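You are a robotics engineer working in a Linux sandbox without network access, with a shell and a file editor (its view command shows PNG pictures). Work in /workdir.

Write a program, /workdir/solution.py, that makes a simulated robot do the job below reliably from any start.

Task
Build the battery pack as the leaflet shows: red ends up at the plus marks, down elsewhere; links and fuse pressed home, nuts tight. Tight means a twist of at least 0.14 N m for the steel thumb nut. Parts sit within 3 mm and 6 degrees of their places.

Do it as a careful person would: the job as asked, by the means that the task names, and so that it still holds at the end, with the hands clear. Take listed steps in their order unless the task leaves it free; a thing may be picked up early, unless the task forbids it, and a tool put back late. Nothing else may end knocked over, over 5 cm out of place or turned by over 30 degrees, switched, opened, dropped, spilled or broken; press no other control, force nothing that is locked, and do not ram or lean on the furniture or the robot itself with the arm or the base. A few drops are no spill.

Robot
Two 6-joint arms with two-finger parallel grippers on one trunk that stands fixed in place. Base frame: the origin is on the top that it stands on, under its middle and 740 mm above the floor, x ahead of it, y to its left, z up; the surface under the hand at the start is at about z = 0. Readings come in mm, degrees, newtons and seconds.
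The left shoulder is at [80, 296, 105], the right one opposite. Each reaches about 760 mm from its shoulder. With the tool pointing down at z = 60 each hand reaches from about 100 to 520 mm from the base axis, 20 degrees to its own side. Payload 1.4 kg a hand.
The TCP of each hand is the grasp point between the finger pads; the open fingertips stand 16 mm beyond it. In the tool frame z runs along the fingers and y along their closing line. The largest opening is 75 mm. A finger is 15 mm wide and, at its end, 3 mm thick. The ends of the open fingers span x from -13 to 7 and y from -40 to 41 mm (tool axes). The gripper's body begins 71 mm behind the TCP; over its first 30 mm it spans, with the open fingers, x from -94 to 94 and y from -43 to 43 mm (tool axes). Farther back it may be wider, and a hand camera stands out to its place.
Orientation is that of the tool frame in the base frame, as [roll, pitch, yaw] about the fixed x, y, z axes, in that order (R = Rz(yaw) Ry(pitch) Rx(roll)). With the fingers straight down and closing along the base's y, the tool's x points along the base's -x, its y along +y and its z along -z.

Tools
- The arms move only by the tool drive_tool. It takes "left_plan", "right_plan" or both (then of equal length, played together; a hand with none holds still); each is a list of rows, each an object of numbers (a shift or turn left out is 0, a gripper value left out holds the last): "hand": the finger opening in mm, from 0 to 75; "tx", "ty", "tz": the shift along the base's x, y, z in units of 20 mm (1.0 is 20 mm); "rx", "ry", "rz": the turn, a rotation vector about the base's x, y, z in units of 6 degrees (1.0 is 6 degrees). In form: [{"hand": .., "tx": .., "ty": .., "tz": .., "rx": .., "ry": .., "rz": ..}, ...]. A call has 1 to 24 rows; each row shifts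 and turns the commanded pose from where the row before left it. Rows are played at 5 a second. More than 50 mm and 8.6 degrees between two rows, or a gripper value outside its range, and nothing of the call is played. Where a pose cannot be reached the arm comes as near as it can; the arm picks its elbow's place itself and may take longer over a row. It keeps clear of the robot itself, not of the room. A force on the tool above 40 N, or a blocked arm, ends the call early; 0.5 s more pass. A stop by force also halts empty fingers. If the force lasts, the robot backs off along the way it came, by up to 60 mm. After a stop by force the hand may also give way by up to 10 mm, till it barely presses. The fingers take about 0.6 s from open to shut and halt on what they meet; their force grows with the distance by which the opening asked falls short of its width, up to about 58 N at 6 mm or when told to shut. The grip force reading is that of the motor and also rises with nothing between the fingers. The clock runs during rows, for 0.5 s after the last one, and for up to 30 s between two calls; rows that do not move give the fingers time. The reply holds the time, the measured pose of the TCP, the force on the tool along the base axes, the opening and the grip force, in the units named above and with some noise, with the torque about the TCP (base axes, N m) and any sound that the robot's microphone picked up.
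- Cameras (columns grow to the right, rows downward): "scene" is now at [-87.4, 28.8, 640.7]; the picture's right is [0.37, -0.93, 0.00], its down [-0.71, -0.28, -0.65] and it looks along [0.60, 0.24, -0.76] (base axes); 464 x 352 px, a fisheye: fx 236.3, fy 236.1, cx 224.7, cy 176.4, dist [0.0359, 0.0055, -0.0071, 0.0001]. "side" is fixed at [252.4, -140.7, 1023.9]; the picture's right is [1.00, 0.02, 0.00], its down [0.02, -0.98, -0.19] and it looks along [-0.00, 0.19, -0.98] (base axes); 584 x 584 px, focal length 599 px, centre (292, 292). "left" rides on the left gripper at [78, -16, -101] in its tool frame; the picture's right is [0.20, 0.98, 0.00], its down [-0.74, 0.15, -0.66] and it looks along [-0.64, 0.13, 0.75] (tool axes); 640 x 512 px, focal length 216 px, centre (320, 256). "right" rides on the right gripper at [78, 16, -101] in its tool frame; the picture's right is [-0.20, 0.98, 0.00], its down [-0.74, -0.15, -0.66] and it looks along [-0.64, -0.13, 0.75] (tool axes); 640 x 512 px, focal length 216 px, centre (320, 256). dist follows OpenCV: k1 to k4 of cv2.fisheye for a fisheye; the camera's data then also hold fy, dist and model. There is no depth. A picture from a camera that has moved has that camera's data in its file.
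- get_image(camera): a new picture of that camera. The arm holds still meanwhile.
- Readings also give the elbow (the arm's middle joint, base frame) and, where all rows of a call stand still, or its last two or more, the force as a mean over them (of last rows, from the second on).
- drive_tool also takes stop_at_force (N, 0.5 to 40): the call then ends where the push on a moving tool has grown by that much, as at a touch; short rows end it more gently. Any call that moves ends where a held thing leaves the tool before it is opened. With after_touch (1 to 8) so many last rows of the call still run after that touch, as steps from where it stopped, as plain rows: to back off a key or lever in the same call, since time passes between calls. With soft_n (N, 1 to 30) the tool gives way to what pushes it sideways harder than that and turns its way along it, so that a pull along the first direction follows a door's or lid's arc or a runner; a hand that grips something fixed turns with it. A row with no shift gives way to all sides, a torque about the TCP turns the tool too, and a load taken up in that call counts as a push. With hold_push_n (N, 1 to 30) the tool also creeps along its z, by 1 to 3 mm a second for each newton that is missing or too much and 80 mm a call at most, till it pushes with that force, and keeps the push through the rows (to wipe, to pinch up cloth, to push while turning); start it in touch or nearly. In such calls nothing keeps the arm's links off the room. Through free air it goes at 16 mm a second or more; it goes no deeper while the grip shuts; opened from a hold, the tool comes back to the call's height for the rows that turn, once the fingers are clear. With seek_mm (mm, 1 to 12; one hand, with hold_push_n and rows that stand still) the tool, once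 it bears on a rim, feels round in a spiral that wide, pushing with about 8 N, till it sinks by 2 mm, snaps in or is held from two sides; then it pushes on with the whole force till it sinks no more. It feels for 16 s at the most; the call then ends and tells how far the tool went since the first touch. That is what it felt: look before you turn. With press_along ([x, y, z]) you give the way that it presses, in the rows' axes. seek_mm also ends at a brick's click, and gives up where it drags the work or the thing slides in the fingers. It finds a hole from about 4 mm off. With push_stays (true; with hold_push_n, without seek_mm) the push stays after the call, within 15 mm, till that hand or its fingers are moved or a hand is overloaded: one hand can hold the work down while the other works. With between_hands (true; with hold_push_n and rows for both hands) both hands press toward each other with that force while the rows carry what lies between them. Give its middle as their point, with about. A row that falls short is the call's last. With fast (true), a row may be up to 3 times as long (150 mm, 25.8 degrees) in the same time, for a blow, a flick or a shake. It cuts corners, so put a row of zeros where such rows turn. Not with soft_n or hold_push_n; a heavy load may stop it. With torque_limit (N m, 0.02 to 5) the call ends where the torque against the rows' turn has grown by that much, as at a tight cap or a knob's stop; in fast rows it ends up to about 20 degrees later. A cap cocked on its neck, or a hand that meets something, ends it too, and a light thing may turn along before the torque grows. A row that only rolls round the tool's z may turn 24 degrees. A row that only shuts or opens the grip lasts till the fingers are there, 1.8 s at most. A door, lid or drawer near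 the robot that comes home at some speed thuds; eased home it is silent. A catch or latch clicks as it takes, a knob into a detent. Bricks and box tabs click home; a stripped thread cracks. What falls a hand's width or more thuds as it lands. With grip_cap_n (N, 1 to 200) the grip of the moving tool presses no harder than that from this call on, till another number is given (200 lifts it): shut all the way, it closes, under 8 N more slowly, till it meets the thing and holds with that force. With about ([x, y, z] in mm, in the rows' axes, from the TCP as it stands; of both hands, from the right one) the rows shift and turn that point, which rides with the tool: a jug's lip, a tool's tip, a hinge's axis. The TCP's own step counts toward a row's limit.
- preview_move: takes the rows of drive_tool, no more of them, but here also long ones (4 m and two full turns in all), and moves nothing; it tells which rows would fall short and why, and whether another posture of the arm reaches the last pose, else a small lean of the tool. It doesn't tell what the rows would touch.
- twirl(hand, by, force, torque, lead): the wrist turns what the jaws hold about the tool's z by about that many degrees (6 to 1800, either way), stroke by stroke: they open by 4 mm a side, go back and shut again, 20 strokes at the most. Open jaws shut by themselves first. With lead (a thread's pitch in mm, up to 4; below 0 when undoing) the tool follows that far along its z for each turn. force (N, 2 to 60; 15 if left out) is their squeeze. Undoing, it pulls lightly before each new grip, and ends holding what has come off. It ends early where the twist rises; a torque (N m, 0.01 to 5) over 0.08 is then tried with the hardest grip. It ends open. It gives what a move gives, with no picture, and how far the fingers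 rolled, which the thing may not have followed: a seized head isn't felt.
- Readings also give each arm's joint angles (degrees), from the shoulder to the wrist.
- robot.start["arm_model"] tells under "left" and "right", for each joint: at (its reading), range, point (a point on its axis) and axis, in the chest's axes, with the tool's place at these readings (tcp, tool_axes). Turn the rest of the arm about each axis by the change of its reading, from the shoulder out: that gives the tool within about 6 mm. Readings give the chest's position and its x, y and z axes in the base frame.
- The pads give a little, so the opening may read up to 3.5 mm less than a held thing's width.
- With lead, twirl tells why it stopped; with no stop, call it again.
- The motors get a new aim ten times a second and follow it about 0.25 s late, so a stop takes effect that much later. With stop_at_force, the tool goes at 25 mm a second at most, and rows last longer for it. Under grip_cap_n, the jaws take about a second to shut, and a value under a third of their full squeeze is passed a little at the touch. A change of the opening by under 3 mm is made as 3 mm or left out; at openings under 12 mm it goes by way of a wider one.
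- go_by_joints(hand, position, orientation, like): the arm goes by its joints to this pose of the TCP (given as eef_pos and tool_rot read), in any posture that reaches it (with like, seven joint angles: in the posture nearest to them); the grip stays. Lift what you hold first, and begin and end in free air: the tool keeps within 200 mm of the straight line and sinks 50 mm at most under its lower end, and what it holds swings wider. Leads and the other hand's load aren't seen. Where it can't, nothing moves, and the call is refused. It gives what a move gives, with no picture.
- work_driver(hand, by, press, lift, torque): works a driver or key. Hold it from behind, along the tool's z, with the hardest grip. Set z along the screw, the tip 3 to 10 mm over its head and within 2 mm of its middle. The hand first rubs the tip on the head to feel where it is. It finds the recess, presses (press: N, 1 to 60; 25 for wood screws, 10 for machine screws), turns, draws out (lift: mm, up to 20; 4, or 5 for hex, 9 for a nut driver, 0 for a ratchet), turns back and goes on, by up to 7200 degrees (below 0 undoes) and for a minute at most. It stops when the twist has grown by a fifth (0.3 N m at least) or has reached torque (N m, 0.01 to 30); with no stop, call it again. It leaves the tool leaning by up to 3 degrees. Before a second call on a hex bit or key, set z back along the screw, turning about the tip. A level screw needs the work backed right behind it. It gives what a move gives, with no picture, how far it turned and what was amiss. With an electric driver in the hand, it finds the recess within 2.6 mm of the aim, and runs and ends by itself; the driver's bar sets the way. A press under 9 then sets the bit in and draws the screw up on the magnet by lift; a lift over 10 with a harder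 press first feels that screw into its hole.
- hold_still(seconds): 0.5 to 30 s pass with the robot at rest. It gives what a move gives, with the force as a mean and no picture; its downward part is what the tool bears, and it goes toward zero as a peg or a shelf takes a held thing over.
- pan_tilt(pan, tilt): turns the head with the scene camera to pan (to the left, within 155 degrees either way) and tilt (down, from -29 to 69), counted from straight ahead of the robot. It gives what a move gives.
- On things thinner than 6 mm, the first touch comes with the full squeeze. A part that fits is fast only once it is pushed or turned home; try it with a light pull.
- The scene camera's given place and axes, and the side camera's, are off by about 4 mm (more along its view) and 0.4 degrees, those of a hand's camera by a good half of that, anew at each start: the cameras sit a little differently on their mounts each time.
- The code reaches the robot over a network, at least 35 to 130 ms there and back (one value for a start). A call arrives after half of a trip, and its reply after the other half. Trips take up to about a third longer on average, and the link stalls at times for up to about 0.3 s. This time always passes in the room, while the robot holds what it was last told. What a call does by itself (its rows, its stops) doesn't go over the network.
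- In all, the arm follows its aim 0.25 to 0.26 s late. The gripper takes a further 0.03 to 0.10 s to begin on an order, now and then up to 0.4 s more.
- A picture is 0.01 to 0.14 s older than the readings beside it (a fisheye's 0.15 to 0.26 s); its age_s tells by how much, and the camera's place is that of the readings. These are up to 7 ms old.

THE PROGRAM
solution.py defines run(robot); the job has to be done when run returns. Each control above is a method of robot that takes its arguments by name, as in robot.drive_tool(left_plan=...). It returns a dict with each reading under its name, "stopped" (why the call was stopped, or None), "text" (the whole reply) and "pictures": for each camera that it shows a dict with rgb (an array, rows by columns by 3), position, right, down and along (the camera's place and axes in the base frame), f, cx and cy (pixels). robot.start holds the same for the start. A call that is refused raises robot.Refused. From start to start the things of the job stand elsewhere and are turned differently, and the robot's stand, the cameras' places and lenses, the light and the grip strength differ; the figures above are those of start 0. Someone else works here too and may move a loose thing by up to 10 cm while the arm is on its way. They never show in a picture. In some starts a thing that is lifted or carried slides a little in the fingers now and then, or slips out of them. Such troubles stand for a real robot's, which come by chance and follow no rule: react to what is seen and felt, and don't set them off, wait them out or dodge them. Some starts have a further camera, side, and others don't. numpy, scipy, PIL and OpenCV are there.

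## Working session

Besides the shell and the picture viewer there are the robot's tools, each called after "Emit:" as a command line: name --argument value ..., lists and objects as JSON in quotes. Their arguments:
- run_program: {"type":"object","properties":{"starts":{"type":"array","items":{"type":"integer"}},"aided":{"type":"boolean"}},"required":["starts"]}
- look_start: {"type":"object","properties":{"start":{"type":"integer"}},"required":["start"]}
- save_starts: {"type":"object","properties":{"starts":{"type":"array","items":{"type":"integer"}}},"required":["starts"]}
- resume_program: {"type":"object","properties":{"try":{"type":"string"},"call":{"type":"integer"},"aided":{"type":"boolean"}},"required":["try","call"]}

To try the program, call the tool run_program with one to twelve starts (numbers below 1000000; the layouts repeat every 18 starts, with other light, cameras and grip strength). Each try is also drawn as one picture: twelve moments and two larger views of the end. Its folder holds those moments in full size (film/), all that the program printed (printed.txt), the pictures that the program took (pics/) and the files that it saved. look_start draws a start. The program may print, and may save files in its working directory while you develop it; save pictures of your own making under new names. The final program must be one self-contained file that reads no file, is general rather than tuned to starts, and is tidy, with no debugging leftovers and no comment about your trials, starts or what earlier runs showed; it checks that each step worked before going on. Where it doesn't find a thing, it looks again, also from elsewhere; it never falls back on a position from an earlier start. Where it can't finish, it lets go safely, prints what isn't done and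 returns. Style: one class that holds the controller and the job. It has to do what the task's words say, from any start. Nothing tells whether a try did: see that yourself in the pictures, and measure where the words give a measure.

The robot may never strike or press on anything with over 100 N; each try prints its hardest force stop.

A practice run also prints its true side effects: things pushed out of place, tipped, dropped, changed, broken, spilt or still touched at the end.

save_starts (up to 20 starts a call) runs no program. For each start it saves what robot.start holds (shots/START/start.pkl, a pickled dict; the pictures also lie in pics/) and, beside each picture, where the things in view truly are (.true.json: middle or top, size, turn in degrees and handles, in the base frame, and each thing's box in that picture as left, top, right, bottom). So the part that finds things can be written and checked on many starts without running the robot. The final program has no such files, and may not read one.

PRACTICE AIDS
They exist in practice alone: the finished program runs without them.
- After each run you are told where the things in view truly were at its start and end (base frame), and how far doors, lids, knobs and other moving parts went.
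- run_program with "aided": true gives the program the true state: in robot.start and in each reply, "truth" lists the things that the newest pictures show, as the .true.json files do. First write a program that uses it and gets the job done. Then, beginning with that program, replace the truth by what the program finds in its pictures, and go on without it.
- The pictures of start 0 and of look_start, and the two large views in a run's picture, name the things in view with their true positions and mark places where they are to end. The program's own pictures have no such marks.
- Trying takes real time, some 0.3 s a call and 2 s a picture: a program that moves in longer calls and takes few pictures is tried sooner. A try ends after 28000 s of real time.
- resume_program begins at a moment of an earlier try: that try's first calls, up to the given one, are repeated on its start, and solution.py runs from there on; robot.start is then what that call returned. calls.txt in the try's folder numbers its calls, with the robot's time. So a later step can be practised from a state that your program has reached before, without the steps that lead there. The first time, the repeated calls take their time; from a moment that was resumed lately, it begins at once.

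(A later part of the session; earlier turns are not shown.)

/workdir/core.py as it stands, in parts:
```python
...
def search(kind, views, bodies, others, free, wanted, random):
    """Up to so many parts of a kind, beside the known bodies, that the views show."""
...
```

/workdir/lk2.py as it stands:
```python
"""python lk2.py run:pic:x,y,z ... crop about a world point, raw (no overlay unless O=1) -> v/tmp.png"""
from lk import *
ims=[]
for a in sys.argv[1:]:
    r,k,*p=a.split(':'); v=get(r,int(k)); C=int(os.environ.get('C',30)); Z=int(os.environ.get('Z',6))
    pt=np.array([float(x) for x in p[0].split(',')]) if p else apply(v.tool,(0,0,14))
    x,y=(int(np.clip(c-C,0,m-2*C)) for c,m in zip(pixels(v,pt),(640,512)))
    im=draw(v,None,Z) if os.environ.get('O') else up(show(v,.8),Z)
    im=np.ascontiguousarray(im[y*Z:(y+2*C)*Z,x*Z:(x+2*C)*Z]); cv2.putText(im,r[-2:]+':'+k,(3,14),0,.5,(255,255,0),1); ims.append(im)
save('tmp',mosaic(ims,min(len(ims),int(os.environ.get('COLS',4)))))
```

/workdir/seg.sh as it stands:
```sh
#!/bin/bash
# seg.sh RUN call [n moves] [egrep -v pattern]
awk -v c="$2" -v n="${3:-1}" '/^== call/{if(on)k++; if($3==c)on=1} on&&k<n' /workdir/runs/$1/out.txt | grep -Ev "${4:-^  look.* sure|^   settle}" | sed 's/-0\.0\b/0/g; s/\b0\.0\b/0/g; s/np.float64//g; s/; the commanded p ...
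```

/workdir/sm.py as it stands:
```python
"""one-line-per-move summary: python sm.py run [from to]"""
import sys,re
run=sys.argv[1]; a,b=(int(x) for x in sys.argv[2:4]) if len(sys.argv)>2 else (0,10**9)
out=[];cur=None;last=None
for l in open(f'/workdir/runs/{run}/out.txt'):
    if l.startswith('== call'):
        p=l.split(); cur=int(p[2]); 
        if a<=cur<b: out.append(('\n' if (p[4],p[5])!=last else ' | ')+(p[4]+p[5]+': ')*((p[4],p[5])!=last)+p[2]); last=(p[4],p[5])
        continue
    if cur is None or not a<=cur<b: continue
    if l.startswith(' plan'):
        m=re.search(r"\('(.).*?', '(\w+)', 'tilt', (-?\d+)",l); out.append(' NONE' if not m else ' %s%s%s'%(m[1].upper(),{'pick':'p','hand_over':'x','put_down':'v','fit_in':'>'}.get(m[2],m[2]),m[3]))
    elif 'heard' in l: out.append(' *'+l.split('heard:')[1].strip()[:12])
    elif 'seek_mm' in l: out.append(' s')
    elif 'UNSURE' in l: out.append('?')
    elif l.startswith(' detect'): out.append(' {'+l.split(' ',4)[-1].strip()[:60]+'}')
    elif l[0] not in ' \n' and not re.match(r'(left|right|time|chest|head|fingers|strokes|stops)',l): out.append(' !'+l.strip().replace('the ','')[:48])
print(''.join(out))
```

```bash
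cd /workdir && W=130 ./seg.sh 027_start78 1179 4 'XXX' | head -92 | sed 's/slip //'
```

```text
== call 1179 t=1570 nut 1 cpu 169
plan 0.2s ('left', 'pick', 'tilt', 20, '[126.8 65.7 21.0]', 'cost 7.9', 'w19')
look 375 l sure 0.76/221 [0.6 1.3 -0.7 -0.2 -0.1 0] tcp [127.6 65.9 54.3]
sight nut OK e0.78/90 o0.70 moved [-0.1 0.3 0] 0.0deg 
settle 2 [0.8 -0.2 19.3] -> [-0.7 0.1 -0.6] 0.2deg
look 376 l sure 0.69/242 [-0.1 0.3 0.4 -0.2 0.1 0] tcp [126.4 66.2 34.1]
sight nut OK e0.76/88 o0.62 moved [-0.1 -0.4 0] 0.0deg 
settle 1 [-0.3 0.5 13.0] -> [-0.3 0 -0.2] 0.1deg
look 377 l sure 0.72/231 [0.3 0.4 -0.2 -0.2 0 0.1] tcp [126.6 66.2 20.9]
sight nut OK e0.67/88 o0.58 moved [0.1 0 0] 0.0deg 
drive 1190 {} 0 1.2s went [-0.3 -0.4 -1.0] F [5.3 -2.5 2.4] w19.3 g51
look 378 l sure 0.70/234 [-0.1 0.4 -0.2 -0.1 0 0.1] tcp [126.7 66.0 20.2]
load e0.73/49 o0.57 [0 0 0.1 0 0 0] w19.3 at [127.9 64.0 0.2] z [-0.2 -0.1] yaw -60.1 
look 379 l sure 0.67/244 [0.5 0.3 -0.3 -0.2 0 0] tcp [126.1 65.7 51.0]
load e0.85/48 o0.84 [0 0 0 0 0 0] w19.3 at [127.4 63.7 31.1] z [-0.4 0] yaw -60.2 
== call 1193 t=1593 nut 1 cpu 171
plan 0.3s ('left', 'put_down', 'tilt', 20, '[-91.9 91.2 31.9]', 'cost 6.7', 'w19')
look 380 l sure 0.87/508 [-0.1 1.1 0.1 -0.1 0 -0.1] tcp [-91.5 92.0 67.7]
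load e0.86/47 o0.75 [0.1 0 0.1 0 0 0] w19.3 at [-89.8 90.9 47.7] z [0.5 -0.1] yaw -30.0 
settle 1 [0.4 0.9 32.7] -> [0.4 -0.2 -0.7] 0.4deg
look 381 l sure 0.85/463 [0 0.3 0.2 -0.1 0 0] tcp [-91.3 91.2 34.2]
load e0.85/49 o0.91 [0 0 0 0 0 0] w19.3 at [-89.5 90.2 14.1] z [0.3 -0.2] yaw -30.0 
drive 1199 {} 28.0 1.4s went [0.2 0.1 0.3] F [-0.3 0.7 -0.3] w28.3 g0
look 382 l sure 0.86/495 [0.5 0.3 0.4 -0.2 0 0.1] tcp [-91.3 90.7 57.5]
sight nut OK e0.72/89 o0.98 moved [0.1 0.2 0] 0.0deg 
== call 1201 t=1603 nut 1 cpu 172
plan 0.2s ('left', 'pick', 'tilt', 10, '[-89.9 91.3 30.7]', 'cost 3.4', 'w19')
look 383 l sure 0.75/229 [0.6 0.7 0.1 -0.2 0.2 0] tcp [-88.6 91.9 64.5]
sight nut OK e0.83/83 o0.99 moved [0.1 0.1 0] 0.0deg 
settle 1 [1.1 0.6 19.8] -> [-0.4 0.7 0.9] 0.6deg
look 384 l sure 0.74/181 [0.2 0.8 -0.4 -0.2 0 0] tcp [-89.3 92.3 46.0]
sight nut OK e0.78/88 o0.99 moved [0 -0.1 0] 0.0deg 
settle 2 [0.4 1.1 15.3] -> [-0.1 0.2 -0.3] 0.3deg
look 385 l sure 0.73/148 [-0.1 0.3 0.1 -0.2 0.1 0.1] tcp [-89.6 91.3 30.2]
sight nut OK e0.84/89 o0.98 moved [0 0.1 0] 0.0deg 
drive 1209 {} 0 1.3s went [-1.2 -0.9 -0.2] F [0.1 0.4 1.3] w18.9 g51
look 386 l sure 0.78/138 [0.8 1.0 -0.1 -0.2 0 -0.1] tcp [-89.7 91.2 30.1]
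load e0.85/50 o0.87 [-0.4 0 -0.2 0 0 0] w18.9 at [-89.7 90.8 10.3] z [-0.1 -0.1] yaw -90.3 
look 387 l sure 0.70/200 [-0.1 -0.7 0.9 -0.2 0 0.2] tcp [-89.3 90.6 58.5]
load e0.46/48 o0.91 FAR [-1.0 0 -0.2 0 -0.9 0] w18.1 at [-89.3 89.0 39.0] z [0 0.8] yaw -90.3 
== call 1212 t=1614 nut 1 cpu 173
plan 0.1s ('left', 'fit_in', 'tilt', 9, '[-0.6 73.1 117.1]', 'cost 1.7', False)
look 388 l sure 0.87/532 [-0.1 -0.2 -0.4 -0.2 0 0.2] tcp [-3.0 72.8 136.4]
load e0.55/43 o0.67 [0 0 0 0 0 0] w18.0 at [-2.3 71.4 116.9] z [-0.2 0.7] yaw -60.2 
look 389 r sure 0.90/277 [1.5 0.4 -0.6 -0.1 0.3 0.1] tcp [-43.1 -55.0 203.4]
look 390 l sure 0.88/532 [0.1 0.3 0.2 -0.1 0 0.1] tcp [-3.0 72.8 136.4]
look 391 r sure 0.90/277 [0 0 0 0 0 0] tcp [-43.1 -55.0 203.4]
load2 e0.51/65 o0.60 [0.1 0 -0.3 0 -0.2 0] w18.0 at [-2.4 71.5 117.1] z [-0.3 0.8] yaw -60.2 
settle 5 [-2.5 -0.2 10.1] -> [-3.7 3.2 2.7] 0.5deg
look 392 l sure 0.87/540 [0.1 0.5 -0.5 -0.1 0 0] tcp [-3.9 76.5 129.4]
look 393 r sure 0.89/277 [0.3 0.6 0 -0.1 0.1 0] tcp [-43.1 -55.0 203.4]
load2 e0.45/60 o0.35 FAR [-0.5 0 -0.1 0 -0.4 0] w18.0 at [-2.9 75.0 110.4] z [-0.7 0.6] yaw -59.7 
look 394 l sure 0.88/532 [0.3 0.3 0.1 -0.2 0 0.1] tcp [-0.4 73.7 132.2]
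load e0.41/40 o0.21 BAD [0 0 0 0 0 0] w18.0 at [0.5 72.2 113.1] z [-0.5 0.2] yaw -60.1 
look 395 r sure 0.88/241 [0 0.4 0.4 -0.1 0.2 0] tcp [-40.6 -54.2 199.9]
look 396 l sure 0.88/532 [0.4 0.3 -0.3 -0.2 -0.1 0.1] tcp [-0.4 73.7 132.2]
look 397 r sure 0.88/242 [0 0 0 0 0 0] tcp [-40.6 -54.2 199.9]
load2 e0.50/60 o0.35 [-0.1 0 -0.2 0 -0.3 0] w18.0 at [0.6 72.1 113.3] z [-0.7 0.5] yaw -60.1 
settle 6 [0.4 0.2 6.3] -> [0.1 -0.2 0.6] 0.5deg
look 398 l sure 0.89/532 [-0.2 0.7 -1.3 -0.2 -0.1 0] tcp [-0.2 73.5 127.7]
look 399 r sure 0.90/241 [0.4 0.5 0.4 -0.1 0.1 0] tcp [-40.6 -54.2 199.9]
load2 e0.62/56 o0.55 FAR [3.9 0 1.0 0 -1.1 0] w18.0 at [-1.0 75.0 107.4] z [-1.0 1.4] yaw -60.2 
settle 6 [-1.3 3.5 0.5] -> [-0.9 1.6 0] 0.6deg
look 400 l sure 0.88/536 [1.2 0.5 -0.5 -0.2 0.1 0] tcp [0.1 73.0 127.6]
look 401 r sure 0.90/242 [0.3 0.5 0.5 -0.1 0.1 0] tcp [-40.6 -54.2 199.9]
load2 e0.66/59 o0.46 [0 0 0 0 0 0] w18.0 at [-1.2 75.1 107.4] z [0.2 -0.6] yaw -59.8 
settle 6 [-1.1 2.9 0.3] -> [-1.1 1.6 0.1] 0.5deg
look 402 l sure 0.89/523 [1.1 0.6 -0.2 -0.3 0.1 0.1] tcp [0.1 73.0 127.4]
look 403 r sure 0.90/243 [0.3 0.5 0.6 -0.1 0.1 0] tcp [-40.6 -54.1 199.9]
load2 e0.60/60 o0.46 [0 0 0 0 0 0] w18.0 at [-1.2 75.1 107.2] z [0.2 -0.6] yaw -60.1 
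settle 6 [-1.1 2.9 0.2] -> [-1.3 1.0 -0.3] 0.7deg
look 404 l sure 0.88/521 [1.2 1.2 -0.5 -0.2 0.2 0] tcp [0.3 72.8 127.3]
look 405 r sure 0.90/243 [0.3 0.5 0.4 -0.1 0.1 0] tcp [-40.6 -54.1 199.9]
load2 e0.62/58 o0.46 [0 0 0 0 0 0] w18.0 at [-1.0 75.0 107.1] z [0.4 -0.8] yaw -60.0 
look 406 l sure 0.88/524 [0 0.9 -1.6 -0.2 -0.1 0] tcp [0.2 72.9 127.1]
look 407 r sure 0.91/243 [0.3 0.5 0.4 -0.1 0.1 0] tcp [-40.7 -54.1 199.9]
load2 e0.61/60 o0.47 [0 0 0 0 0 0] w18.0 at [-0.9 74.8 106.8] z [-0.3 0] yaw -59.9 
[1272 drive_tool] the left tool went since the first touch: [0.9, 1.3, -0.8]
drive 1272 {'hold_push_n': 5, 'seek_mm': 3.5} None 17.5s went [2.8 5.2 0.6] F [-2.8 -2.4 6.2] w18.0 g51
look 408 l sure 0.88/467 [-1.9 -3.4 2.0 0.4 -0.2 0.3] tcp [1.2 74.4 126.3]
look 409 r sure 0.90/240 [0.3 0.5 0.4 -0.2 0.1 0] tcp [-40.7 -54.1 199.9]
load2 e0.56/53 o0.76 [0 0 0 0 0 0] w18.0 at [0.5 73.7 105.9] z [-1.7 7.1] yaw -60.2 
look 410 l sure 0.87/528 [0.3 3.0 -0.2 -0.3 0 -0.1] tcp [6.2 70.8 135.9]
load e0.60/49 o0.91 [0 0 0 0 0 0] w18.0 at [5.4 72.5 115.6] z [-1.3 0.6] yaw -60.1 
look 411 r sure 0.93/288 [1.9 0.9 0 0 0.1 0] tcp [-52.7 99.1 115.0]
look 412 l sure 0.86/486 [0.1 0.4 0.1 -0.1 0 0.1] tcp [6.1 70.8 135.9]
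look 413 r sure 0.93/288 [0.4 -0.9 -0.3 0 -0.1 0] tcp [-52.6 99.8 115.7]
load2 e0.41/73 o0.66 [-0.4 0 0 0 0.1 0] w18.0 at [5.5 72.2 115.6] z [-1.3 0.5] yaw -60.1 
settle 6 [5.0 0.4 8.7] -> [-0.7 0.8 -0.1] 0.1deg
look 414 l sure 0.90/494 [0.9 0.4 -0.1 -0.3 0 -0.1] tcp [0.3 72.2 127.1]
look 415 r sure 0.90/292 [-0.1 0.1 0.1 -0.1 0.3 0] tcp [-52.9 100.0 115.5]
load2 e0.75/72 o0.44 FAR [-0.4 0 3.2 0 -2.1 0] w18.0 at [-0.1 72.8 103.7] z [-1.2 1.5] yaw -59.9 
```

```bash
cd /workdir && R=027_start78; C=36 Z=4 python lk2.py $R:386 $R:388 $R:392 $R:398 $R:410 $R:414 $R:413:0,72,112 $R:415:0,72,112
```

```text
(no output)
```

View /workdir/v/tmp.png

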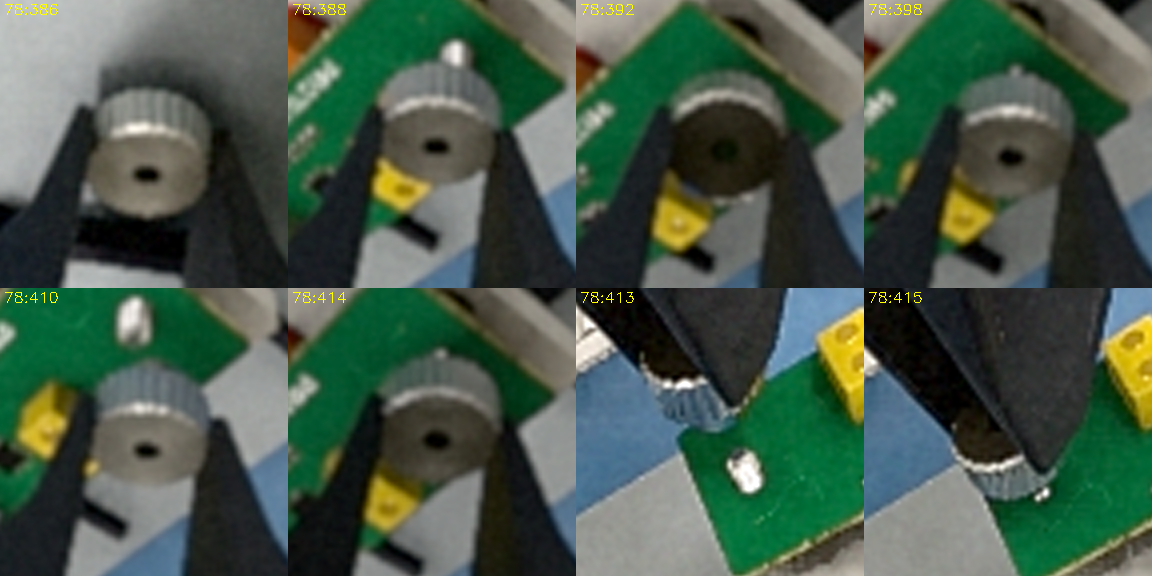

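```bash
cd /workdir && grep -n "^def " src/c_vision.py src/c2_find.py && sed -n '/^def refit/,/^def [a-z_]*(/p' src/c2_find.py && sed -n '/^def align/,/^def [b-z][a-z_]*(/p' src/c_vision.py && cat lk.py | head -40
```

```text
src/c_vision.py:9:def colour_table():
src/c_vision.py:27:def classify(colours):
src/c_vision.py:32:def make_view(picture, frame):
src/c_vision.py:39:def camera_frame(picture):
src/c_vision.py:43:def fisheye_radius(view, angle):
src/c_vision.py:47:def pixels(view, points):
src/c_vision.py:58:def rays_of(view, places):
src/c_vision.py:69:def on_level(view, places, height):
src/c_vision.py:75:def in_picture(view, places, border=3):
src/c_vision.py:80:def sample(image, places):
src/c_vision.py:87:def body_edges(form, frame, eye):
src/c_vision.py:106:def seen_edges(view, bodies, others):
src/c_vision.py:133:def edge_strength(image, view, edges, at, gap):
src/c_vision.py:143:def measure_edges(view, edges, at, span):
src/c_vision.py:182:def steady_gain(gain, earlier):
src/c_vision.py:188:def balance(view, edges):
src/c_vision.py:197:def edge_slopes(view, edges, points, frame):
src/c_vision.py:205:def align(views, bodies, others, frame, cover, spans, start=None, worth=np.inf):
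src/c_vision.py:241:def best_shift(view, bodies, others, frame, steps, blur):
src/c_vision.py:255:def grid(*ranges):
src/c_vision.py:260:def fixture_in(view, landmarks):
src/c_vision.py:272:def register(view, tool, mount, riders, landmarks, others, cover):
src/c_vision.py:311:def finger_edges(view, width):
src/c_vision.py:331:def fit_mount(views, mount):
src/c2_find.py:14:def looks(paint, anchor, size, rests, slack):
src/c2_find.py:31:def middle_of(form):
src/c2_find.py:35:def ways_to_lie(kind, step):
src/c2_find.py:41:def paint_map(view):
src/c2_find.py:51:def corners(solid):
src/c2_find.py:60:def known_map(view, bodies, paint):
src/c2_find.py:79:def steel_map(view):
src/c2_find.py:90:def evidence(view, bodies, paint):
src/c2_find.py:105:def lookup(proof, points):
src/c2_find.py:114:def seeds(kind, proofs, free):
src/c2_find.py:147:def probes(kind):
src/c2_find.py:157:def agreement(kind, proofs, frames, reach):
src/c2_find.py:180:def set_down(form, frame, count=1):
src/c2_find.py:186:def poses_by_paint(kind, seed, proofs, flat, random):
src/c2_find.py:213:def poses_by_edges(kind, seed, views, others):
src/c2_find.py:231:def overlap(kind, frame, views, others):
src/c2_find.py:253:def views_of(point, radius, views, bodies, count):
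src/c2_find.py:272:def level_doubt(frame, across, height, tilt, heading):
src/c2_find.py:277:def laid_flat(kind, frame):
src/c2_find.py:292:def fit_resting(kind, frame, views, others, spans, flat):
src/c2_find.py:302:def likely_pose(kind, frame, cover, views, others, random):
src/c2_find.py:317:def refit(kind, frame, doubts, views, others, random):
src/c2_find.py:341:def best_fit(kind, frames, views, others, spans, allowed):
src/c2_find.py:354:def search(kind, views, bodies, others, free, wanted, random):
src/c2_find.py:383:def plus_marks(views, bodies):
src/c2_find.py:395:def leaflet_in(views):
def refit(kind, frame, doubts, views, others, random):
    """Fits a part to views within the first doubt.

    If it clearly fits better within one of the later, wider doubts, or as one of its twins, that fit is taken.
    """
    def fit_from(middle, cover, start, handicap):
        spans = (4, 3, 2, 2) if start is None else (7, 5, 4, 3, 2, 2)
        fit = align(views, [(SHAPES[kind], middle)], others, middle, cover, spans, start, 12)
        fit.merit, fit.far = (fit.score + overlap(kind, fit.frame, views, others)) / 2, handicap > 0
        fit.good = fit.count >= 12 + 18 * (handicap > 0.08) and fit.score > 0.15 and fit.merit > max(0.37, 3.5 * handicap)
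        fit.good = fit.good or fit.count > 200 and fit.score > 0.32 + handicap
        fit.absent, fit.rank = fit.count >= 35 and fit.merit < 0.24, fit.merit + fit.good - handicap
        return fit

    fits = [fit_from(frame, doubts[0], None, 0)]
    for cover, handicap, enough in zip(doubts[1:], (0.08, 0.16), (0.9, 0.55)):
        if max(fit.merit for fit in fits) < enough:
            fits.append(fit_from(frame, cover, likely_pose(kind, frame, cover, views, others, random), handicap))
    best = max(fits[:2] + [fit for fit in fits[2:] if fit.good], key=lambda fit: fit.rank)
    twins = [fit_from(best.frame @ twin, doubt(0.7, 2), None, 0.12) for twin in TWINS.get(kind, []) if best.merit < 0.8]
    enough = best.merit + (0.25 if kind == "fuse" else 0.12)
    return max([best] + [fit for fit in twins if fit.good and fit.merit > enough], key=lambda fit: fit.merit)


def best_fit(kind, frames, views, others, spans, allowed):
def align(views, bodies, others, frame, cover, spans, start=None, worth=np.inf):
    """Moves a frame that carries the bodies until their edges lie on those in the views.

    The covariance gives the doubt in the frame's six freedoms, in its own axes. Blur may also swell
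    or shrink the bodies a little, and a view's edges count for worth independent ones at the most.
    The result holds the new frame, its covariance and the share of the expected edges that was found.
    """
    prior = np.eye(7) / 0.5 ** 2
    prior[:6, :6] = inverse(cover)
    now, known, score, count = frame if start is None else start, prior, 0.0, 0
    for span in spans:
        carry = now @ inverse(frame)
        placed = [(form, carry @ place) for form, place in bodies]
        rows = []
        for view in views:
            edges = seen_edges(view, placed, others)
            if len(edges.points):
                at, slopes = edge_slopes(view, edges, edges.points, now)
                offset, weight = measure_edges(view, edges, at, span)
                rows.append((np.c_[slopes, edges.facing], offset, weight, weight / (1 + weight.sum() / worth),
                             np.where(edges.clean, 1, 0.3)))
        if not rows:
            break
        slopes, offset, weight, say, due = (np.concatenate(column) for column in zip(*rows))
        drift, step = np.r_[twist(inverse(frame) @ now), 0], np.zeros(7)
        for scale in np.geomspace(0.7 * span, max(0.45, 0.15 * span), 6):
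            left = offset - slopes @ step
            trust = say / (1 + (left / scale) ** 2) ** 2 / (1.5 * scale) ** 2
            known = prior + (slopes.T * trust) @ slopes
            step = np.linalg.solve(known, slopes.T @ (trust * offset) - prior @ drift)
        now = now @ untwist(step[:6])
        good = np.clip(4 * weight, 0, 1) * np.exp(-0.5 * ((offset - slopes @ step) / 0.8) ** 2)
        score, count = (good * due).sum() / due.sum(), due.sum()
    return SimpleNamespace(frame=now, cover=inverse(known)[:6, :6], score=score, count=count)


def best_shift(view, bodies, others, frame, steps, blur):
"""python lk.py run_dir pic pic ... : crops of looks with model overlay -> v/tmp.png"""
from dev import *
import sys
def looks(d):
    out={}
    f=open(glob.glob(f'/workdir/runs/{d}')[0]+'/looks.pkl','rb')
    while True:
        try: v=pickle.load(f)
        except EOFError: return out
        out[v.pic]=v
def get(d,k,cache={}):
    if d not in cache: cache[d]=looks(d)
    v=cache[d][k]; D=glob.glob(f'/workdir/runs/{d}')[0]
    v.image=np.array(Image.open([f for f in sorted(glob.glob(f'{D}/pics/*.png'),key=lambda f:int(os.path.basename(f).split('_')[0])) if '/000_' not in f][k-1]).convert('RGB')).astype(np.float32)
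    v.own=[(gripper_shape(round(v.width)),v.tool)]; v.bodies=[(SHAPES[a],f) for a,f in v.parts]
    v.load=[(SHAPES[v.held[0]],v.tool@v.held[1])] if v.held else []
    v.marks=[(f,np.eye(4)) for f in [base_shape(PLUS_LAYOUT)]+FIXTURE]; v.table=[(TABLE,np.eye(4))]+[(f,np.eye(4)) for f in FITTINGS]
    return v
def draw(v,crop=None,k=2):
    im=up(show(v,.8),k); e=seen_edges(v,v.marks+v.bodies+v.load,v.table)
    for p in pixels(v,e.points): cv2.circle(im,(int((p[0]+.5)*k),int((p[1]+.5)*k)),1,(0,255,0),-1)
    if crop:
        c=pixels(v,apply(v.tool,(0,0,18))); x,y=(int(np.clip(a-crop,0,m-2*crop)*k) for a,m in zip(c,(640,512))); im=im[y:y+2*crop*k,x:x+2*crop*k]
    im=np.ascontiguousarray(im); cv2.putText(im,str(v.pic),(3,14),0,.5,(255,255,0),1); return im
if __name__=='__main__':
    crop=int(os.environ.get('C',100)); k=int(os.environ.get('Z',2))
    ims=[draw(get(sys.argv[1],int(a)),crop,k) for a in sys.argv[2:]]
    save('tmp',mosaic(ims,min(len(ims),int(os.environ.get('COLS',3)))))
```

```bash
cd /workdir && sed -n '231,252p;302,316p' src/c2_find.py && sed -n '143,181p' src/c_vision.py && grep -n '"nut"' src/b2_things.py src/c2_find.py && sed -n 55,66p src/b2_things.py && cat errs.py
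```

```text
def overlap(kind, frame, views, others):
    """How well the part's paints and those in the views cover each other: 0 to 1."""
    form = SHAPES[kind]
    counts = {paint: np.zeros(2) for paint in probes(kind)}
    for view in views:
        at = pixels(view, apply(frame, form.points))
        margin = 0.12 * np.ptp(at, axis=0).max() + 1
        low, high = np.maximum(at.min(0) - margin, 0), np.minimum(at.max(0) + margin, np.array(view.image.shape[1::-1]) - 1)
        if (high - low).min() < 3:
            continue
        step = int(np.sqrt(np.prod(high - low) / 1500)) + 1
        places = np.dstack(np.meshgrid(*[np.arange(int(a), int(b), step) for a, b in zip(low, high)])).reshape(-1, 2)
        _, due, which = trace([(form, frame)] + others + view.own, view.frame[:3, 3], rays_of(view, places))
        seen, weight = paint_map(view)[places[:, 1], places[:, 0]], min(1, 500 / len(places))
        for paint in counts:
            steel = paint == CODE["steel"]
            own, shown = (which == 0) & (due == paint), np.isin(seen, [CODE["plate"], CODE["white"]] if steel else paint)
            stray = shown & (due != paint) & (due == CODE["mat"] if steel else PALETTE[due].sum(1) > 200)
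            counts[paint] += weight * np.array([(own & shown).sum(), own.sum() + 0.5 * stray.sum()])
    return np.mean([hit / (total + 3) for hit, total in counts.values()])


def likely_pose(kind, frame, cover, views, others, random):
    """The pose, within about this doubt, at which the views best show a part."""
    def scatter(count):
        return random.multivariate_normal(np.zeros(6), cover, count) * random.uniform(0.2, 2, (count, 1))

    if kind in ("nut", "spacer"):
        return best_shift(views[0], [(SHAPES[kind], frame)], others, frame, scatter(500) / 2, 1.5)
    screens = [body for body in others if body[0] is not TABLE and body[0] is not FIXTURE[0]]
    proofs = [evidence(view, screens, LOOKS[kind].paint) for view in views]
    for steps in (scatter(900), scatter(150) / 5):
        tries = frame @ untwist(steps)
        frame = tries[agreement(kind, proofs, tries, 1.0).argmax()]
    return frame


def measure_edges(view, edges, at, span):
    """Offsets in pixels from these places to the edges in the picture, and their weights.

    A vivid paint is known by its hue, whatever lies beside it; steel mirrors its surroundings, so
    any contrast counts there; elsewhere the colour has to change as the two paints say.
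    """
    steps = np.arange(-span - 1.5, span + 1.6, 0.5)
    line = at[:, None] + steps[:, None] * edges.normal[:, None]
    beside = 0.7 * edges.normal[:, None, ::-1] * (1, -1)
    colours = (sample(view.image, line + beside) + sample(view.image, line - beside)) / (2 * view.gain)
    want = PALETTE[edges.after] - PALETTE[edges.before]
    size = np.linalg.norm(want, axis=1)[:, None]
    change = (colours[:, 4:] + colours[:, 3:-1] - colours[:, 1:-3] - colours[:, :-4]) / 2
    wide = colours[:, 6:] - colours[:, :-6]
    slope = np.einsum("nkc,nc->nk", change, want) / size ** 2
    likeness = np.clip(np.einsum("nkc,nc->nk", wide, want) / size / (np.linalg.norm(wide, axis=2) + 4), 0, 1) ** 2
    own = np.where(edges.facing > 0, edges.before, edges.after)
    vivid = np.isin(own, VIVID)
    shiny = (own == CODE["steel"]) & (edges.before + edges.after - own != CODE["black"])
    if vivid.any() or shiny.any():
        inside = (classify(colours) == own[:, None]).astype(float)
        drop = (inside[:, :-6] + inside[:, 1:-5] - inside[:, 6:] - inside[:, 5:-1]) * edges.facing[:, None]
        likeness[vivid], likeness[shiny] = np.clip(drop[vivid], 0.6 * likeness[vivid] ** 2, 1), 0.45
        slope[vivid | shiny] = np.linalg.norm(change[vivid | shiny], axis=2) / 110
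    inner = slope[:, 1:-1]
    peak = (inner >= slope[:, :-2]) & (inner > slope[:, 2:])
    nearness = np.exp(-0.5 * (steps[3:-3] / (0.8 * span)) ** 2)
    merit = peak * np.sqrt(np.clip(inner, 0, 0.8)) * likeness * nearness
    best, row = merit.argmax(1), np.arange(len(at))
    weight = (merit[row, best] > 0) * np.clip(4 * inner[row, best] - 0.3, 0, 1) * likeness[row, best]
    # The lens blurs light, not picture values: the edge itself is placed in linear light.
    window = colours[row[:, None], np.clip(best[:, None] + np.arange(-1, 8), 0, len(steps) - 1)]
    light = (np.maximum(window, 0) / 100) ** GAMMA
    rise = np.diff(np.einsum("nkc,nc->nk", light, light[:, -2] - light[:, 1]), axis=1)
    rise = np.maximum(rise - 0.3 * rise.max(1, keepdims=True), 0) + 1e-9
    offset = steps[3:-3][best] + rise @ np.arange(-1.75, 2, 0.5) / rise.sum(1)
    return offset, weight * np.clip(size[:, 0] / 90, 0.3, 1) * np.where(edges.clean, 1, 0.3)


src/b2_things.py:53:    "nut": shape([rod(0, 0, 9.4, (5, 14), "steel"), rod(0, 0, 6, (0, 5), "steel"), spot(0, 0, 2.3, 14, "black")], 1.2),
src/b2_things.py:62:    ("nut", 16, 6.9, 1.1, (5,), 16), ("fuse", 24, 7.2, 1.8, (21, 30, 30), 26))}
src/b2_things.py:64:NEEDED = {"cell": 8, "holder": 1, "link": 4, "spacer": 2, "board": 1, "nut": 2, "fuse": 1}
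src/c2_find.py:28:         "nut": looks("steel", (0, 0, 9), (7, 26), [UPRIGHT, SIDEWAYS, UPSIDE_DOWN], 20)}
src/c2_find.py:116:    top = 32 if kind == "nut" else WORK_HIGH[2]
src/c2_find.py:307:    if kind in ("nut", "spacer"):
src/c2_find.py:367:        if kind == "nut":
src/c2_find.py:370:            if kind != "nut" and (fit is None or fit.merit < 0.85):
src/c2_find.py:376:        if fit is not None and fit.merit > {"nut": 0.66, "spacer": 0.55}.get(kind, 0.45):
                   box(8.2, 0.5, (-7, 0), "steel", edges=False)], 1)}
# How a kind goes into its place: from what height it comes straight down, at what height above its place it
# meets the rim, how far below that it is surely inside, the pushes that seat it, and how far the tool may lean.
FITS = {kind: SimpleNamespace(rise=rise, entry=entry, bite=bite, pushes=pushes, lean=lean)
        for kind, rise, entry, bite, pushes, lean in (
    ("cell", 72, 9.8, 1.8, (12, 20, 28), 36), ("holder", 40, 30.5, 1.8, (10, 18, 26), 36),
    ("link", 28, 7.5, 1.8, (21, 30, 30), 26), ("spacer", 32, 22.5, 1.8, (5, 12), 46), ("board", 24, 8.5, 1.8, (6, 12), 36),
    ("nut", 16, 6.9, 1.1, (5,), 16), ("fuse", 24, 7.2, 1.8, (21, 30, 30), 26))}
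PITCH, SNUG, TIGHT = 0.8, 0.15, 0.25
NEEDED = {"cell": 8, "holder": 1, "link": 4, "spacer": 2, "board": 1, "nut": 2, "fuse": 1}


"""load estimates with big ERR or BAD: python errs.py 025"""
import sys,re,glob
for f in sorted(glob.glob(f'/workdir/runs/{sys.argv[1]}_start*/out.txt')):
    out={};pic=None
    for l in open(f):
        if l.startswith('== call'): cur=l.split()[4]+l.split()[2]
        if l.startswith('  look'): pic=l.split()[1]
        if l.startswith('   load'):
            m=re.search(r'ERR \[(.*?)\]',l); e=sum(float(x)**2 for x in m[1].split())**.5 if m else 0
            if e>3 or 'BAD' in l: out.setdefault(cur,[]).append('%s:%.0f%s'%(pic,e,'B'*('BAD' in l)))
    print(f.split('/')[-2][-2:],'; '.join(k+' '+','.join(v[:3])+'+'*(len(v)>3) for k,v in out.items()))
```

```bash
cd /workdir && R=027_start78; O=1 C=36 Z=4 python lk2.py $R:386 $R:387 $R:388 $R:391:0,72,118 $R:410 $R:414 $R:413:0,72,112 $R:415:0,72,112
```

```text
(no output)
```

View /workdir/v/tmp.png

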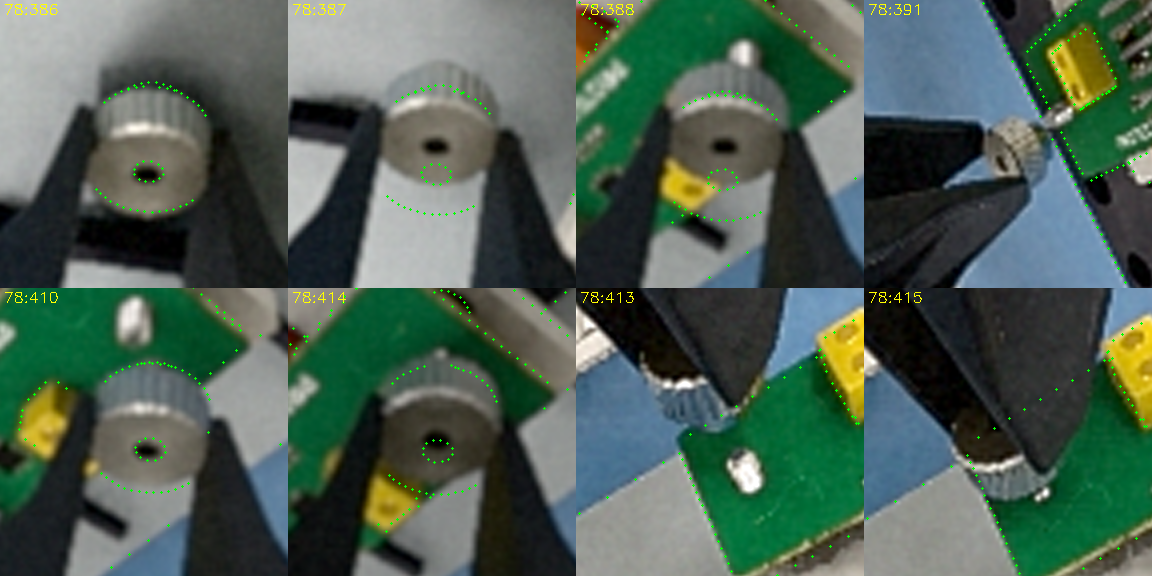

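```bash
cd /workdir && cat > /tmp/sl.py <<'E'
import re,glob,numpy as np
for f in sorted(glob.glob('/workdir/runs/02[3-7]_start*/out.txt')):
    cur=None;pic=None
    for l in open(f):
        if l.startswith('== call'): cur=l.split()[4]; n=0
        if l.startswith(' plan') and 'None' not in l: act=l.split("'")[3]; tl=l.split(',')[3]
        if l.startswith('  look'): pic=l.split()[1]
        if l.startswith('   load'):
            n+=1
            s=np.array(re.search(r'slip \[(.*?)\]',l)[1].split(),float)
            if np.hypot(s[0],s[2])>2.5 and (act=='pick' and n==2 or act!='pick' and n==1):
                e=re.search(r'ERR \[(.*?)\]',l)
                print(f.split('/')[-2][1:].replace('_start',':'),pic,cur,act[:4],tl,l.split()[1],s[[0,2,4]],e and e[1])
E
python /tmp/sl.py | awk '{print}' | sort -k3,3 | cut -c1-100 | head -70
```

```text
26:73 57 cell fit_  35 e0.59/81 [-11.  -11.5  -0.2] 2.2 -0.5 -1.8
25:54 223 link put_  0 e0.50/77 [-3.1  1.2  1.6] -2.1 7.7 -1.9
```

```bash
cd /workdir && sed -i "s/ and (act=='pick' and n==2 or act!='pick' and n==1)//; s/cur,act\[:4\],tl/cur,act[:4],n,tl/" /tmp/sl.py && python /tmp/sl.py | sort -k3,3 -k4,4 | cut -c1-100 | head -70; ls runs | cut -c1-3 | uniq -c | tr '\n' ' '
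```

```text
26:73 57 cell fit_ 1  35 e0.59/81 [-11.  -11.5  -0.2] 2.2 -0.5 -1.8
25:66 362 fuse fit_ 7  20 e0.48/67 [ 2.8 -0.6  6.3] None
26:81 34 holder fit_ 4  10 e0.89/629 [ 0.5  2.8 -0.1] -0.5 -0.1 -0.2
25:57 251 link fit_ 7  10 e0.74/34 [-1.6 -3.2  4.1] 1.7 -0.4 0.3
26:79 138 link fit_ 7  10 e0.66/107 [ 1.5 -2.7  1.6] 0.7 0.4 -0.4
25:63 188 link pick 1  10 e0.70/67 [-3.4 -1.1  0.9] 0.6 -1.0 -0.7
25:54 223 link put_ 1  0 e0.50/77 [-3.1  1.2  1.6] -2.1 7.7 -1.9
27:69 355 nut fit_ 7  11 e0.88/44 [-0.6 -6.9 -0.7] None
27:78 399 nut fit_ 6  9 e0.62/56 [ 3.9  1.  -1.1] None
27:78 415 nut fit_ 14  9 e0.75/72 [-0.4  3.2 -2.1] None
25:54 322 spacer fit_ 2  39 e0.92/33 [ 1.4 -2.1 -0.3] -0.1 0.5 -0.3
      1 002       1 003       3 005       1 006       2 007       1 008      12 009      12 010       1 011       1 012       1 013       1 014       1 015       2 016       3 017       3 018       1 019       3 020       1 021       1 022       8 023      12 025       5 026      12 027       1 028 
```

```bash
cd /workdir && python sm.py 027_start71 | tail -1 | fold -w 220 | head -6; W=140 ./seg.sh 027_start71 876 6 'XXX' | sed 's/slip //' | head -84
```

```text
spacer1: 876 NONE !Trying anew: no way to handle spacer. {0s} {4s sp[-47 -81 21]0.75t} | 901 Lp41 !Trying anew: way to spacer is blocked. | 909 Lp-26 !Trying anew: way to spacer is blocked. | 922 Rp36 !Trying anew: right
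 hand missed spacer. {4s} {8s sp[99 64 10]0.79} | 966 Lp20 | 977 L>20 s !Trying anew: spacer does not go into its place. | 1071 Lv5 !Trying anew: spacer did not stay as it was put. {0s sp[-152 62 0]0.90} | 1088 Rp20? | 1
111 R>20 s s !Trying anew: spacer does not go into its place. | 1261 Rv5 !Trying anew: spacer did not stay as it was put. {0s sp[-193 -124 -1]0.89t} | 1285 Rp19 | 1301 R>20 !Trying anew: spacer does not sit in its place.
 {2s sp[-93 59 14]0.73t} | 1358 NONE !Trying anew: no way to handle spacer. {3s sp[-102 -59 13]0.76t} | 1366 NONE !Trying anew: no way to handle spacer. {2s sp[-116 57 16]0.75t} | 1374 Lp-36 !Trying anew: left hand misse
d spacer. {2s sp[-88 -62 12]0.71t} | 1396 Rp-21 !Trying anew: right hand missed spacer. {1s} {4s sp[-116 58 16]0.74t} | 1447 Lp30 !Trying anew: left hand missed spacer. {1s} {11s sp[-83 -58 14]0.66t} !Not done: spacers; 
board; nuts; fuse.
== call 876 t=1175 spacer 1 cpu 132
plan 0.6s None
Trying anew: no way to handle the spacer.
[879 drive_tool] the left upper arm leant on something, up to 23 N
[880 drive_tool] the left upper arm leant on something, up to 35 N
[880 drive_tool] hardest press of base, trunk or arm so far: 35 N
detect 0 views 0s 
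[881 drive_tool] the left upper arm leant on something, up to 35 N
[881 drive_tool] hardest press of base, trunk or arm so far: 35 N
[882 drive_tool] hardest press of base, trunk or arm so far: 35 N
[883 drive_tool] hardest press of base, trunk or arm so far: 35 N
[884 drive_tool] hardest press of base, trunk or arm so far: 35 N
look 260 l sure 0.90/191 [0 0.2 -0.2 0 -0.1 0] tcp [-118.6 302.7 117.4]
[886 drive_tool] hardest press of base, trunk or arm so far: 35 N
look 261 l sure 0.59/319 [-0.6 -0.4 -0.1 -0.1 0 -0.2] tcp [-161.6 116.9 120.9]
[888 drive_tool] hardest press of base, trunk or arm so far: 35 N
look 262 l sure 0.53/288 [0.3 0.6 0.1 -0.1 0 0.1] tcp [-197.9 123.6 106.7]
[890 drive_tool] hardest press of base, trunk or arm so far: 35 N
look 263 l sure 0.57/393 [-0.2 0.6 -0.3 0.1 -0.1 -0.3] tcp [-246.4 123.0 112.8]
[892 drive_tool] hardest press of base, trunk or arm so far: 35 N
look 264 l sure 0.72/271 [-1.0 0 -0.2 0.1 -0.2 0] tcp [-144.8 197.8 120.1]
[894 drive_tool] hardest press of base, trunk or arm so far: 35 N
look 265 l sure 0.92/127 [0.2 0.4 -0.2 0.1 0 -0.1] tcp [-108.1 303.0 116.7]
[896 drive_tool] hardest press of base, trunk or arm so far: 35 N
look 266 l sure 0.94/238 [0.3 -0.6 0 0 0 -0.1] tcp [-180.6 362.1 128.2]
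[898 drive_tool] hardest press of base, trunk or arm so far: 35 N
look 267 l sure 0.57/378 [0.7 0.2 -1.2 -0.2 -0.1 -0.3] tcp [-171.2 73.0 113.7]
[900 drive_tool] hardest press of base, trunk or arm so far: 35 N
[901 drive_tool] hardest press of base, trunk or arm so far: 35 N
detect 8 views 4s sp[-47 -81 21]0.75t
== call 901 t=1236 spacer 1 cpu 140
plan 0.3s ('left', 'pick', 'tilt', 41, '[-55.9 -80.4 40.8]', 'cost 3.1', 'w11')
[902 drive_tool] hardest press of base, trunk or arm so far: 35 N
look 268 l sure 0.65/496 [0.5 0.1 -0.4 0 0 -0.1] tcp [-55.7 -80.2 72.4]
sight spacer OK e0.99/1 o0.85 FAR BAD moved [0 0.9 0] 0.0deg 
[904 drive_tool] hardest press of base, trunk or arm so far: 35 N
[905 drive_tool] hardest press of base, trunk or arm so far: 35 N
settle 2 [0.2 0.3 17.6] -> [-0.1 -0.8 -1.3] 0.2deg
look 269 l sure 0.62/441 [-0.1 0.5 0.8 -0.1 0.1 -0.1] tcp [-55.4 -80.8 52.8]
sight spacer OK e0.00/0 o0.83 BAD moved [0 0 0] 0.0deg 
[907 drive_tool] hardest press of base, trunk or arm so far: 35 N
[908 drive_tool] hardest press of base, trunk or arm so far: 35 N
settle 2 [0.4 -0.4 12.1] -> [8.8 -3.8 10.4] 1.1deg
[909 drive_tool] hardest press of base, trunk or arm so far: 35 N
Trying anew: the way to the spacer is blocked.
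== call 909 t=1251 spacer 1 cpu 140
plan 0.3s ('left', 'pick', 'tilt', -26, '[-54.7 -82.8 40.8]', 'cost 3.2', 'w11')
[910 drive_tool] hardest press of base, trunk or arm so far: 35 N
[911 drive_tool] hardest press of base, trunk or arm so far: 35 N
[912 drive_tool] hardest press of base, trunk or arm so far: 35 N
look 270 l sure 0.61/343 [1.1 -0.6 -0.3 0.2 -0.1 0] tcp [-54.1 -85.3 76.4]
sight spacer OK e0.69/18 o0.38 moved [0.1 0 0] 0.0deg 
[914 drive_tool] hardest press of base, trunk or arm so far: 35 N
settle 1 [0.5 -2.5 3.6] -> [0.5 1.3 -1.6] 0.6deg
[915 drive_tool] hardest press of base, trunk or arm so far: 35 N
[916 drive_tool] hardest press of base, trunk or arm so far: 35 N
settle 2 [0.5 1.3 16.4] -> [0.9 0.7 -1.2] 0.5deg
look 271 l sure 0.60/320 [-2.4 -0.5 -0.7 0 -0.2 0.1] tcp [-56.2 -82.3 53.1]
sight spacer OK e0.55/23 o0.36 moved [-0.2 0 0] 0.1deg 
[918 drive_tool] hardest press of base, trunk or arm so far: 35 N
[919 drive_tool] hardest press of base, trunk or arm so far: 35 N
[920 drive_tool] hardest press of base, trunk or arm so far: 35 N
[921 drive_tool] hardest press of base, trunk or arm so far: 35 N
settle 4 [-1.4 0.5 12.3] -> [5.2 0.3 6.5] 0.9deg
[922 drive_tool] hardest press of base, trunk or arm so far: 35 N
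Trying anew: the way to the spacer is blocked.
== call 922 t=1272 spacer 1 cpu 141
plan 0.3s ('right', 'pick', 'tilt', 36, '[-56.1 -86.3 41.3]', 'cost 3.4', 'w11')
[923 drive_tool] hardest press of base, trunk or arm so far: 35 N
[924 drive_tool] hardest press of base, trunk or arm so far: 35 N
[925 drive_tool] hardest press of base, trunk or arm so far: 35 N
look 272 r sure 0.64/513 [-0.1 0.1 -0.2 -0.1 0 0] tcp [-57.0 -84.8 75.7]
sight spacer OK e0.00/0 o0.93 BAD moved [0 0 0] 0.0deg 
[927 drive_tool] hardest press of base, trunk or arm so far: 35 N
settle 1 [-0.9 1.5 20.3] -> [-0.2 0.6 -1.6] 0.2deg
look 273 r sure 0.65/480 [-0.6 -1.0 -0.4 0.1 0 0.2] tcp [-55.6 -86.4 54.4]
sight spacer OK e0.00/0 o0.91 BAD moved [0 0 0] 0.0deg 
[929 drive_tool] hardest press of base, trunk or arm so far: 35 N
settle 1 [0.5 -0.1 13.1] -> [0.1 -0.7 -0.5] 0.2deg
look 274 r sure 0.60/427 [-0.4 -0.1 -0.4 0 -0.1 0.1] tcp [-55.9 -87.0 41.4]
sight spacer OK e0.00/0 o0.92 BAD moved [0 0 0] 0.0deg 
[931 drive_tool] hardest press of base, trunk or arm so far: 35 N
[932 drive_tool] hardest press of base, trunk or arm so far: 35 N
[933 drive_tool] hardest press of base, trunk or arm so far: 35 N
```

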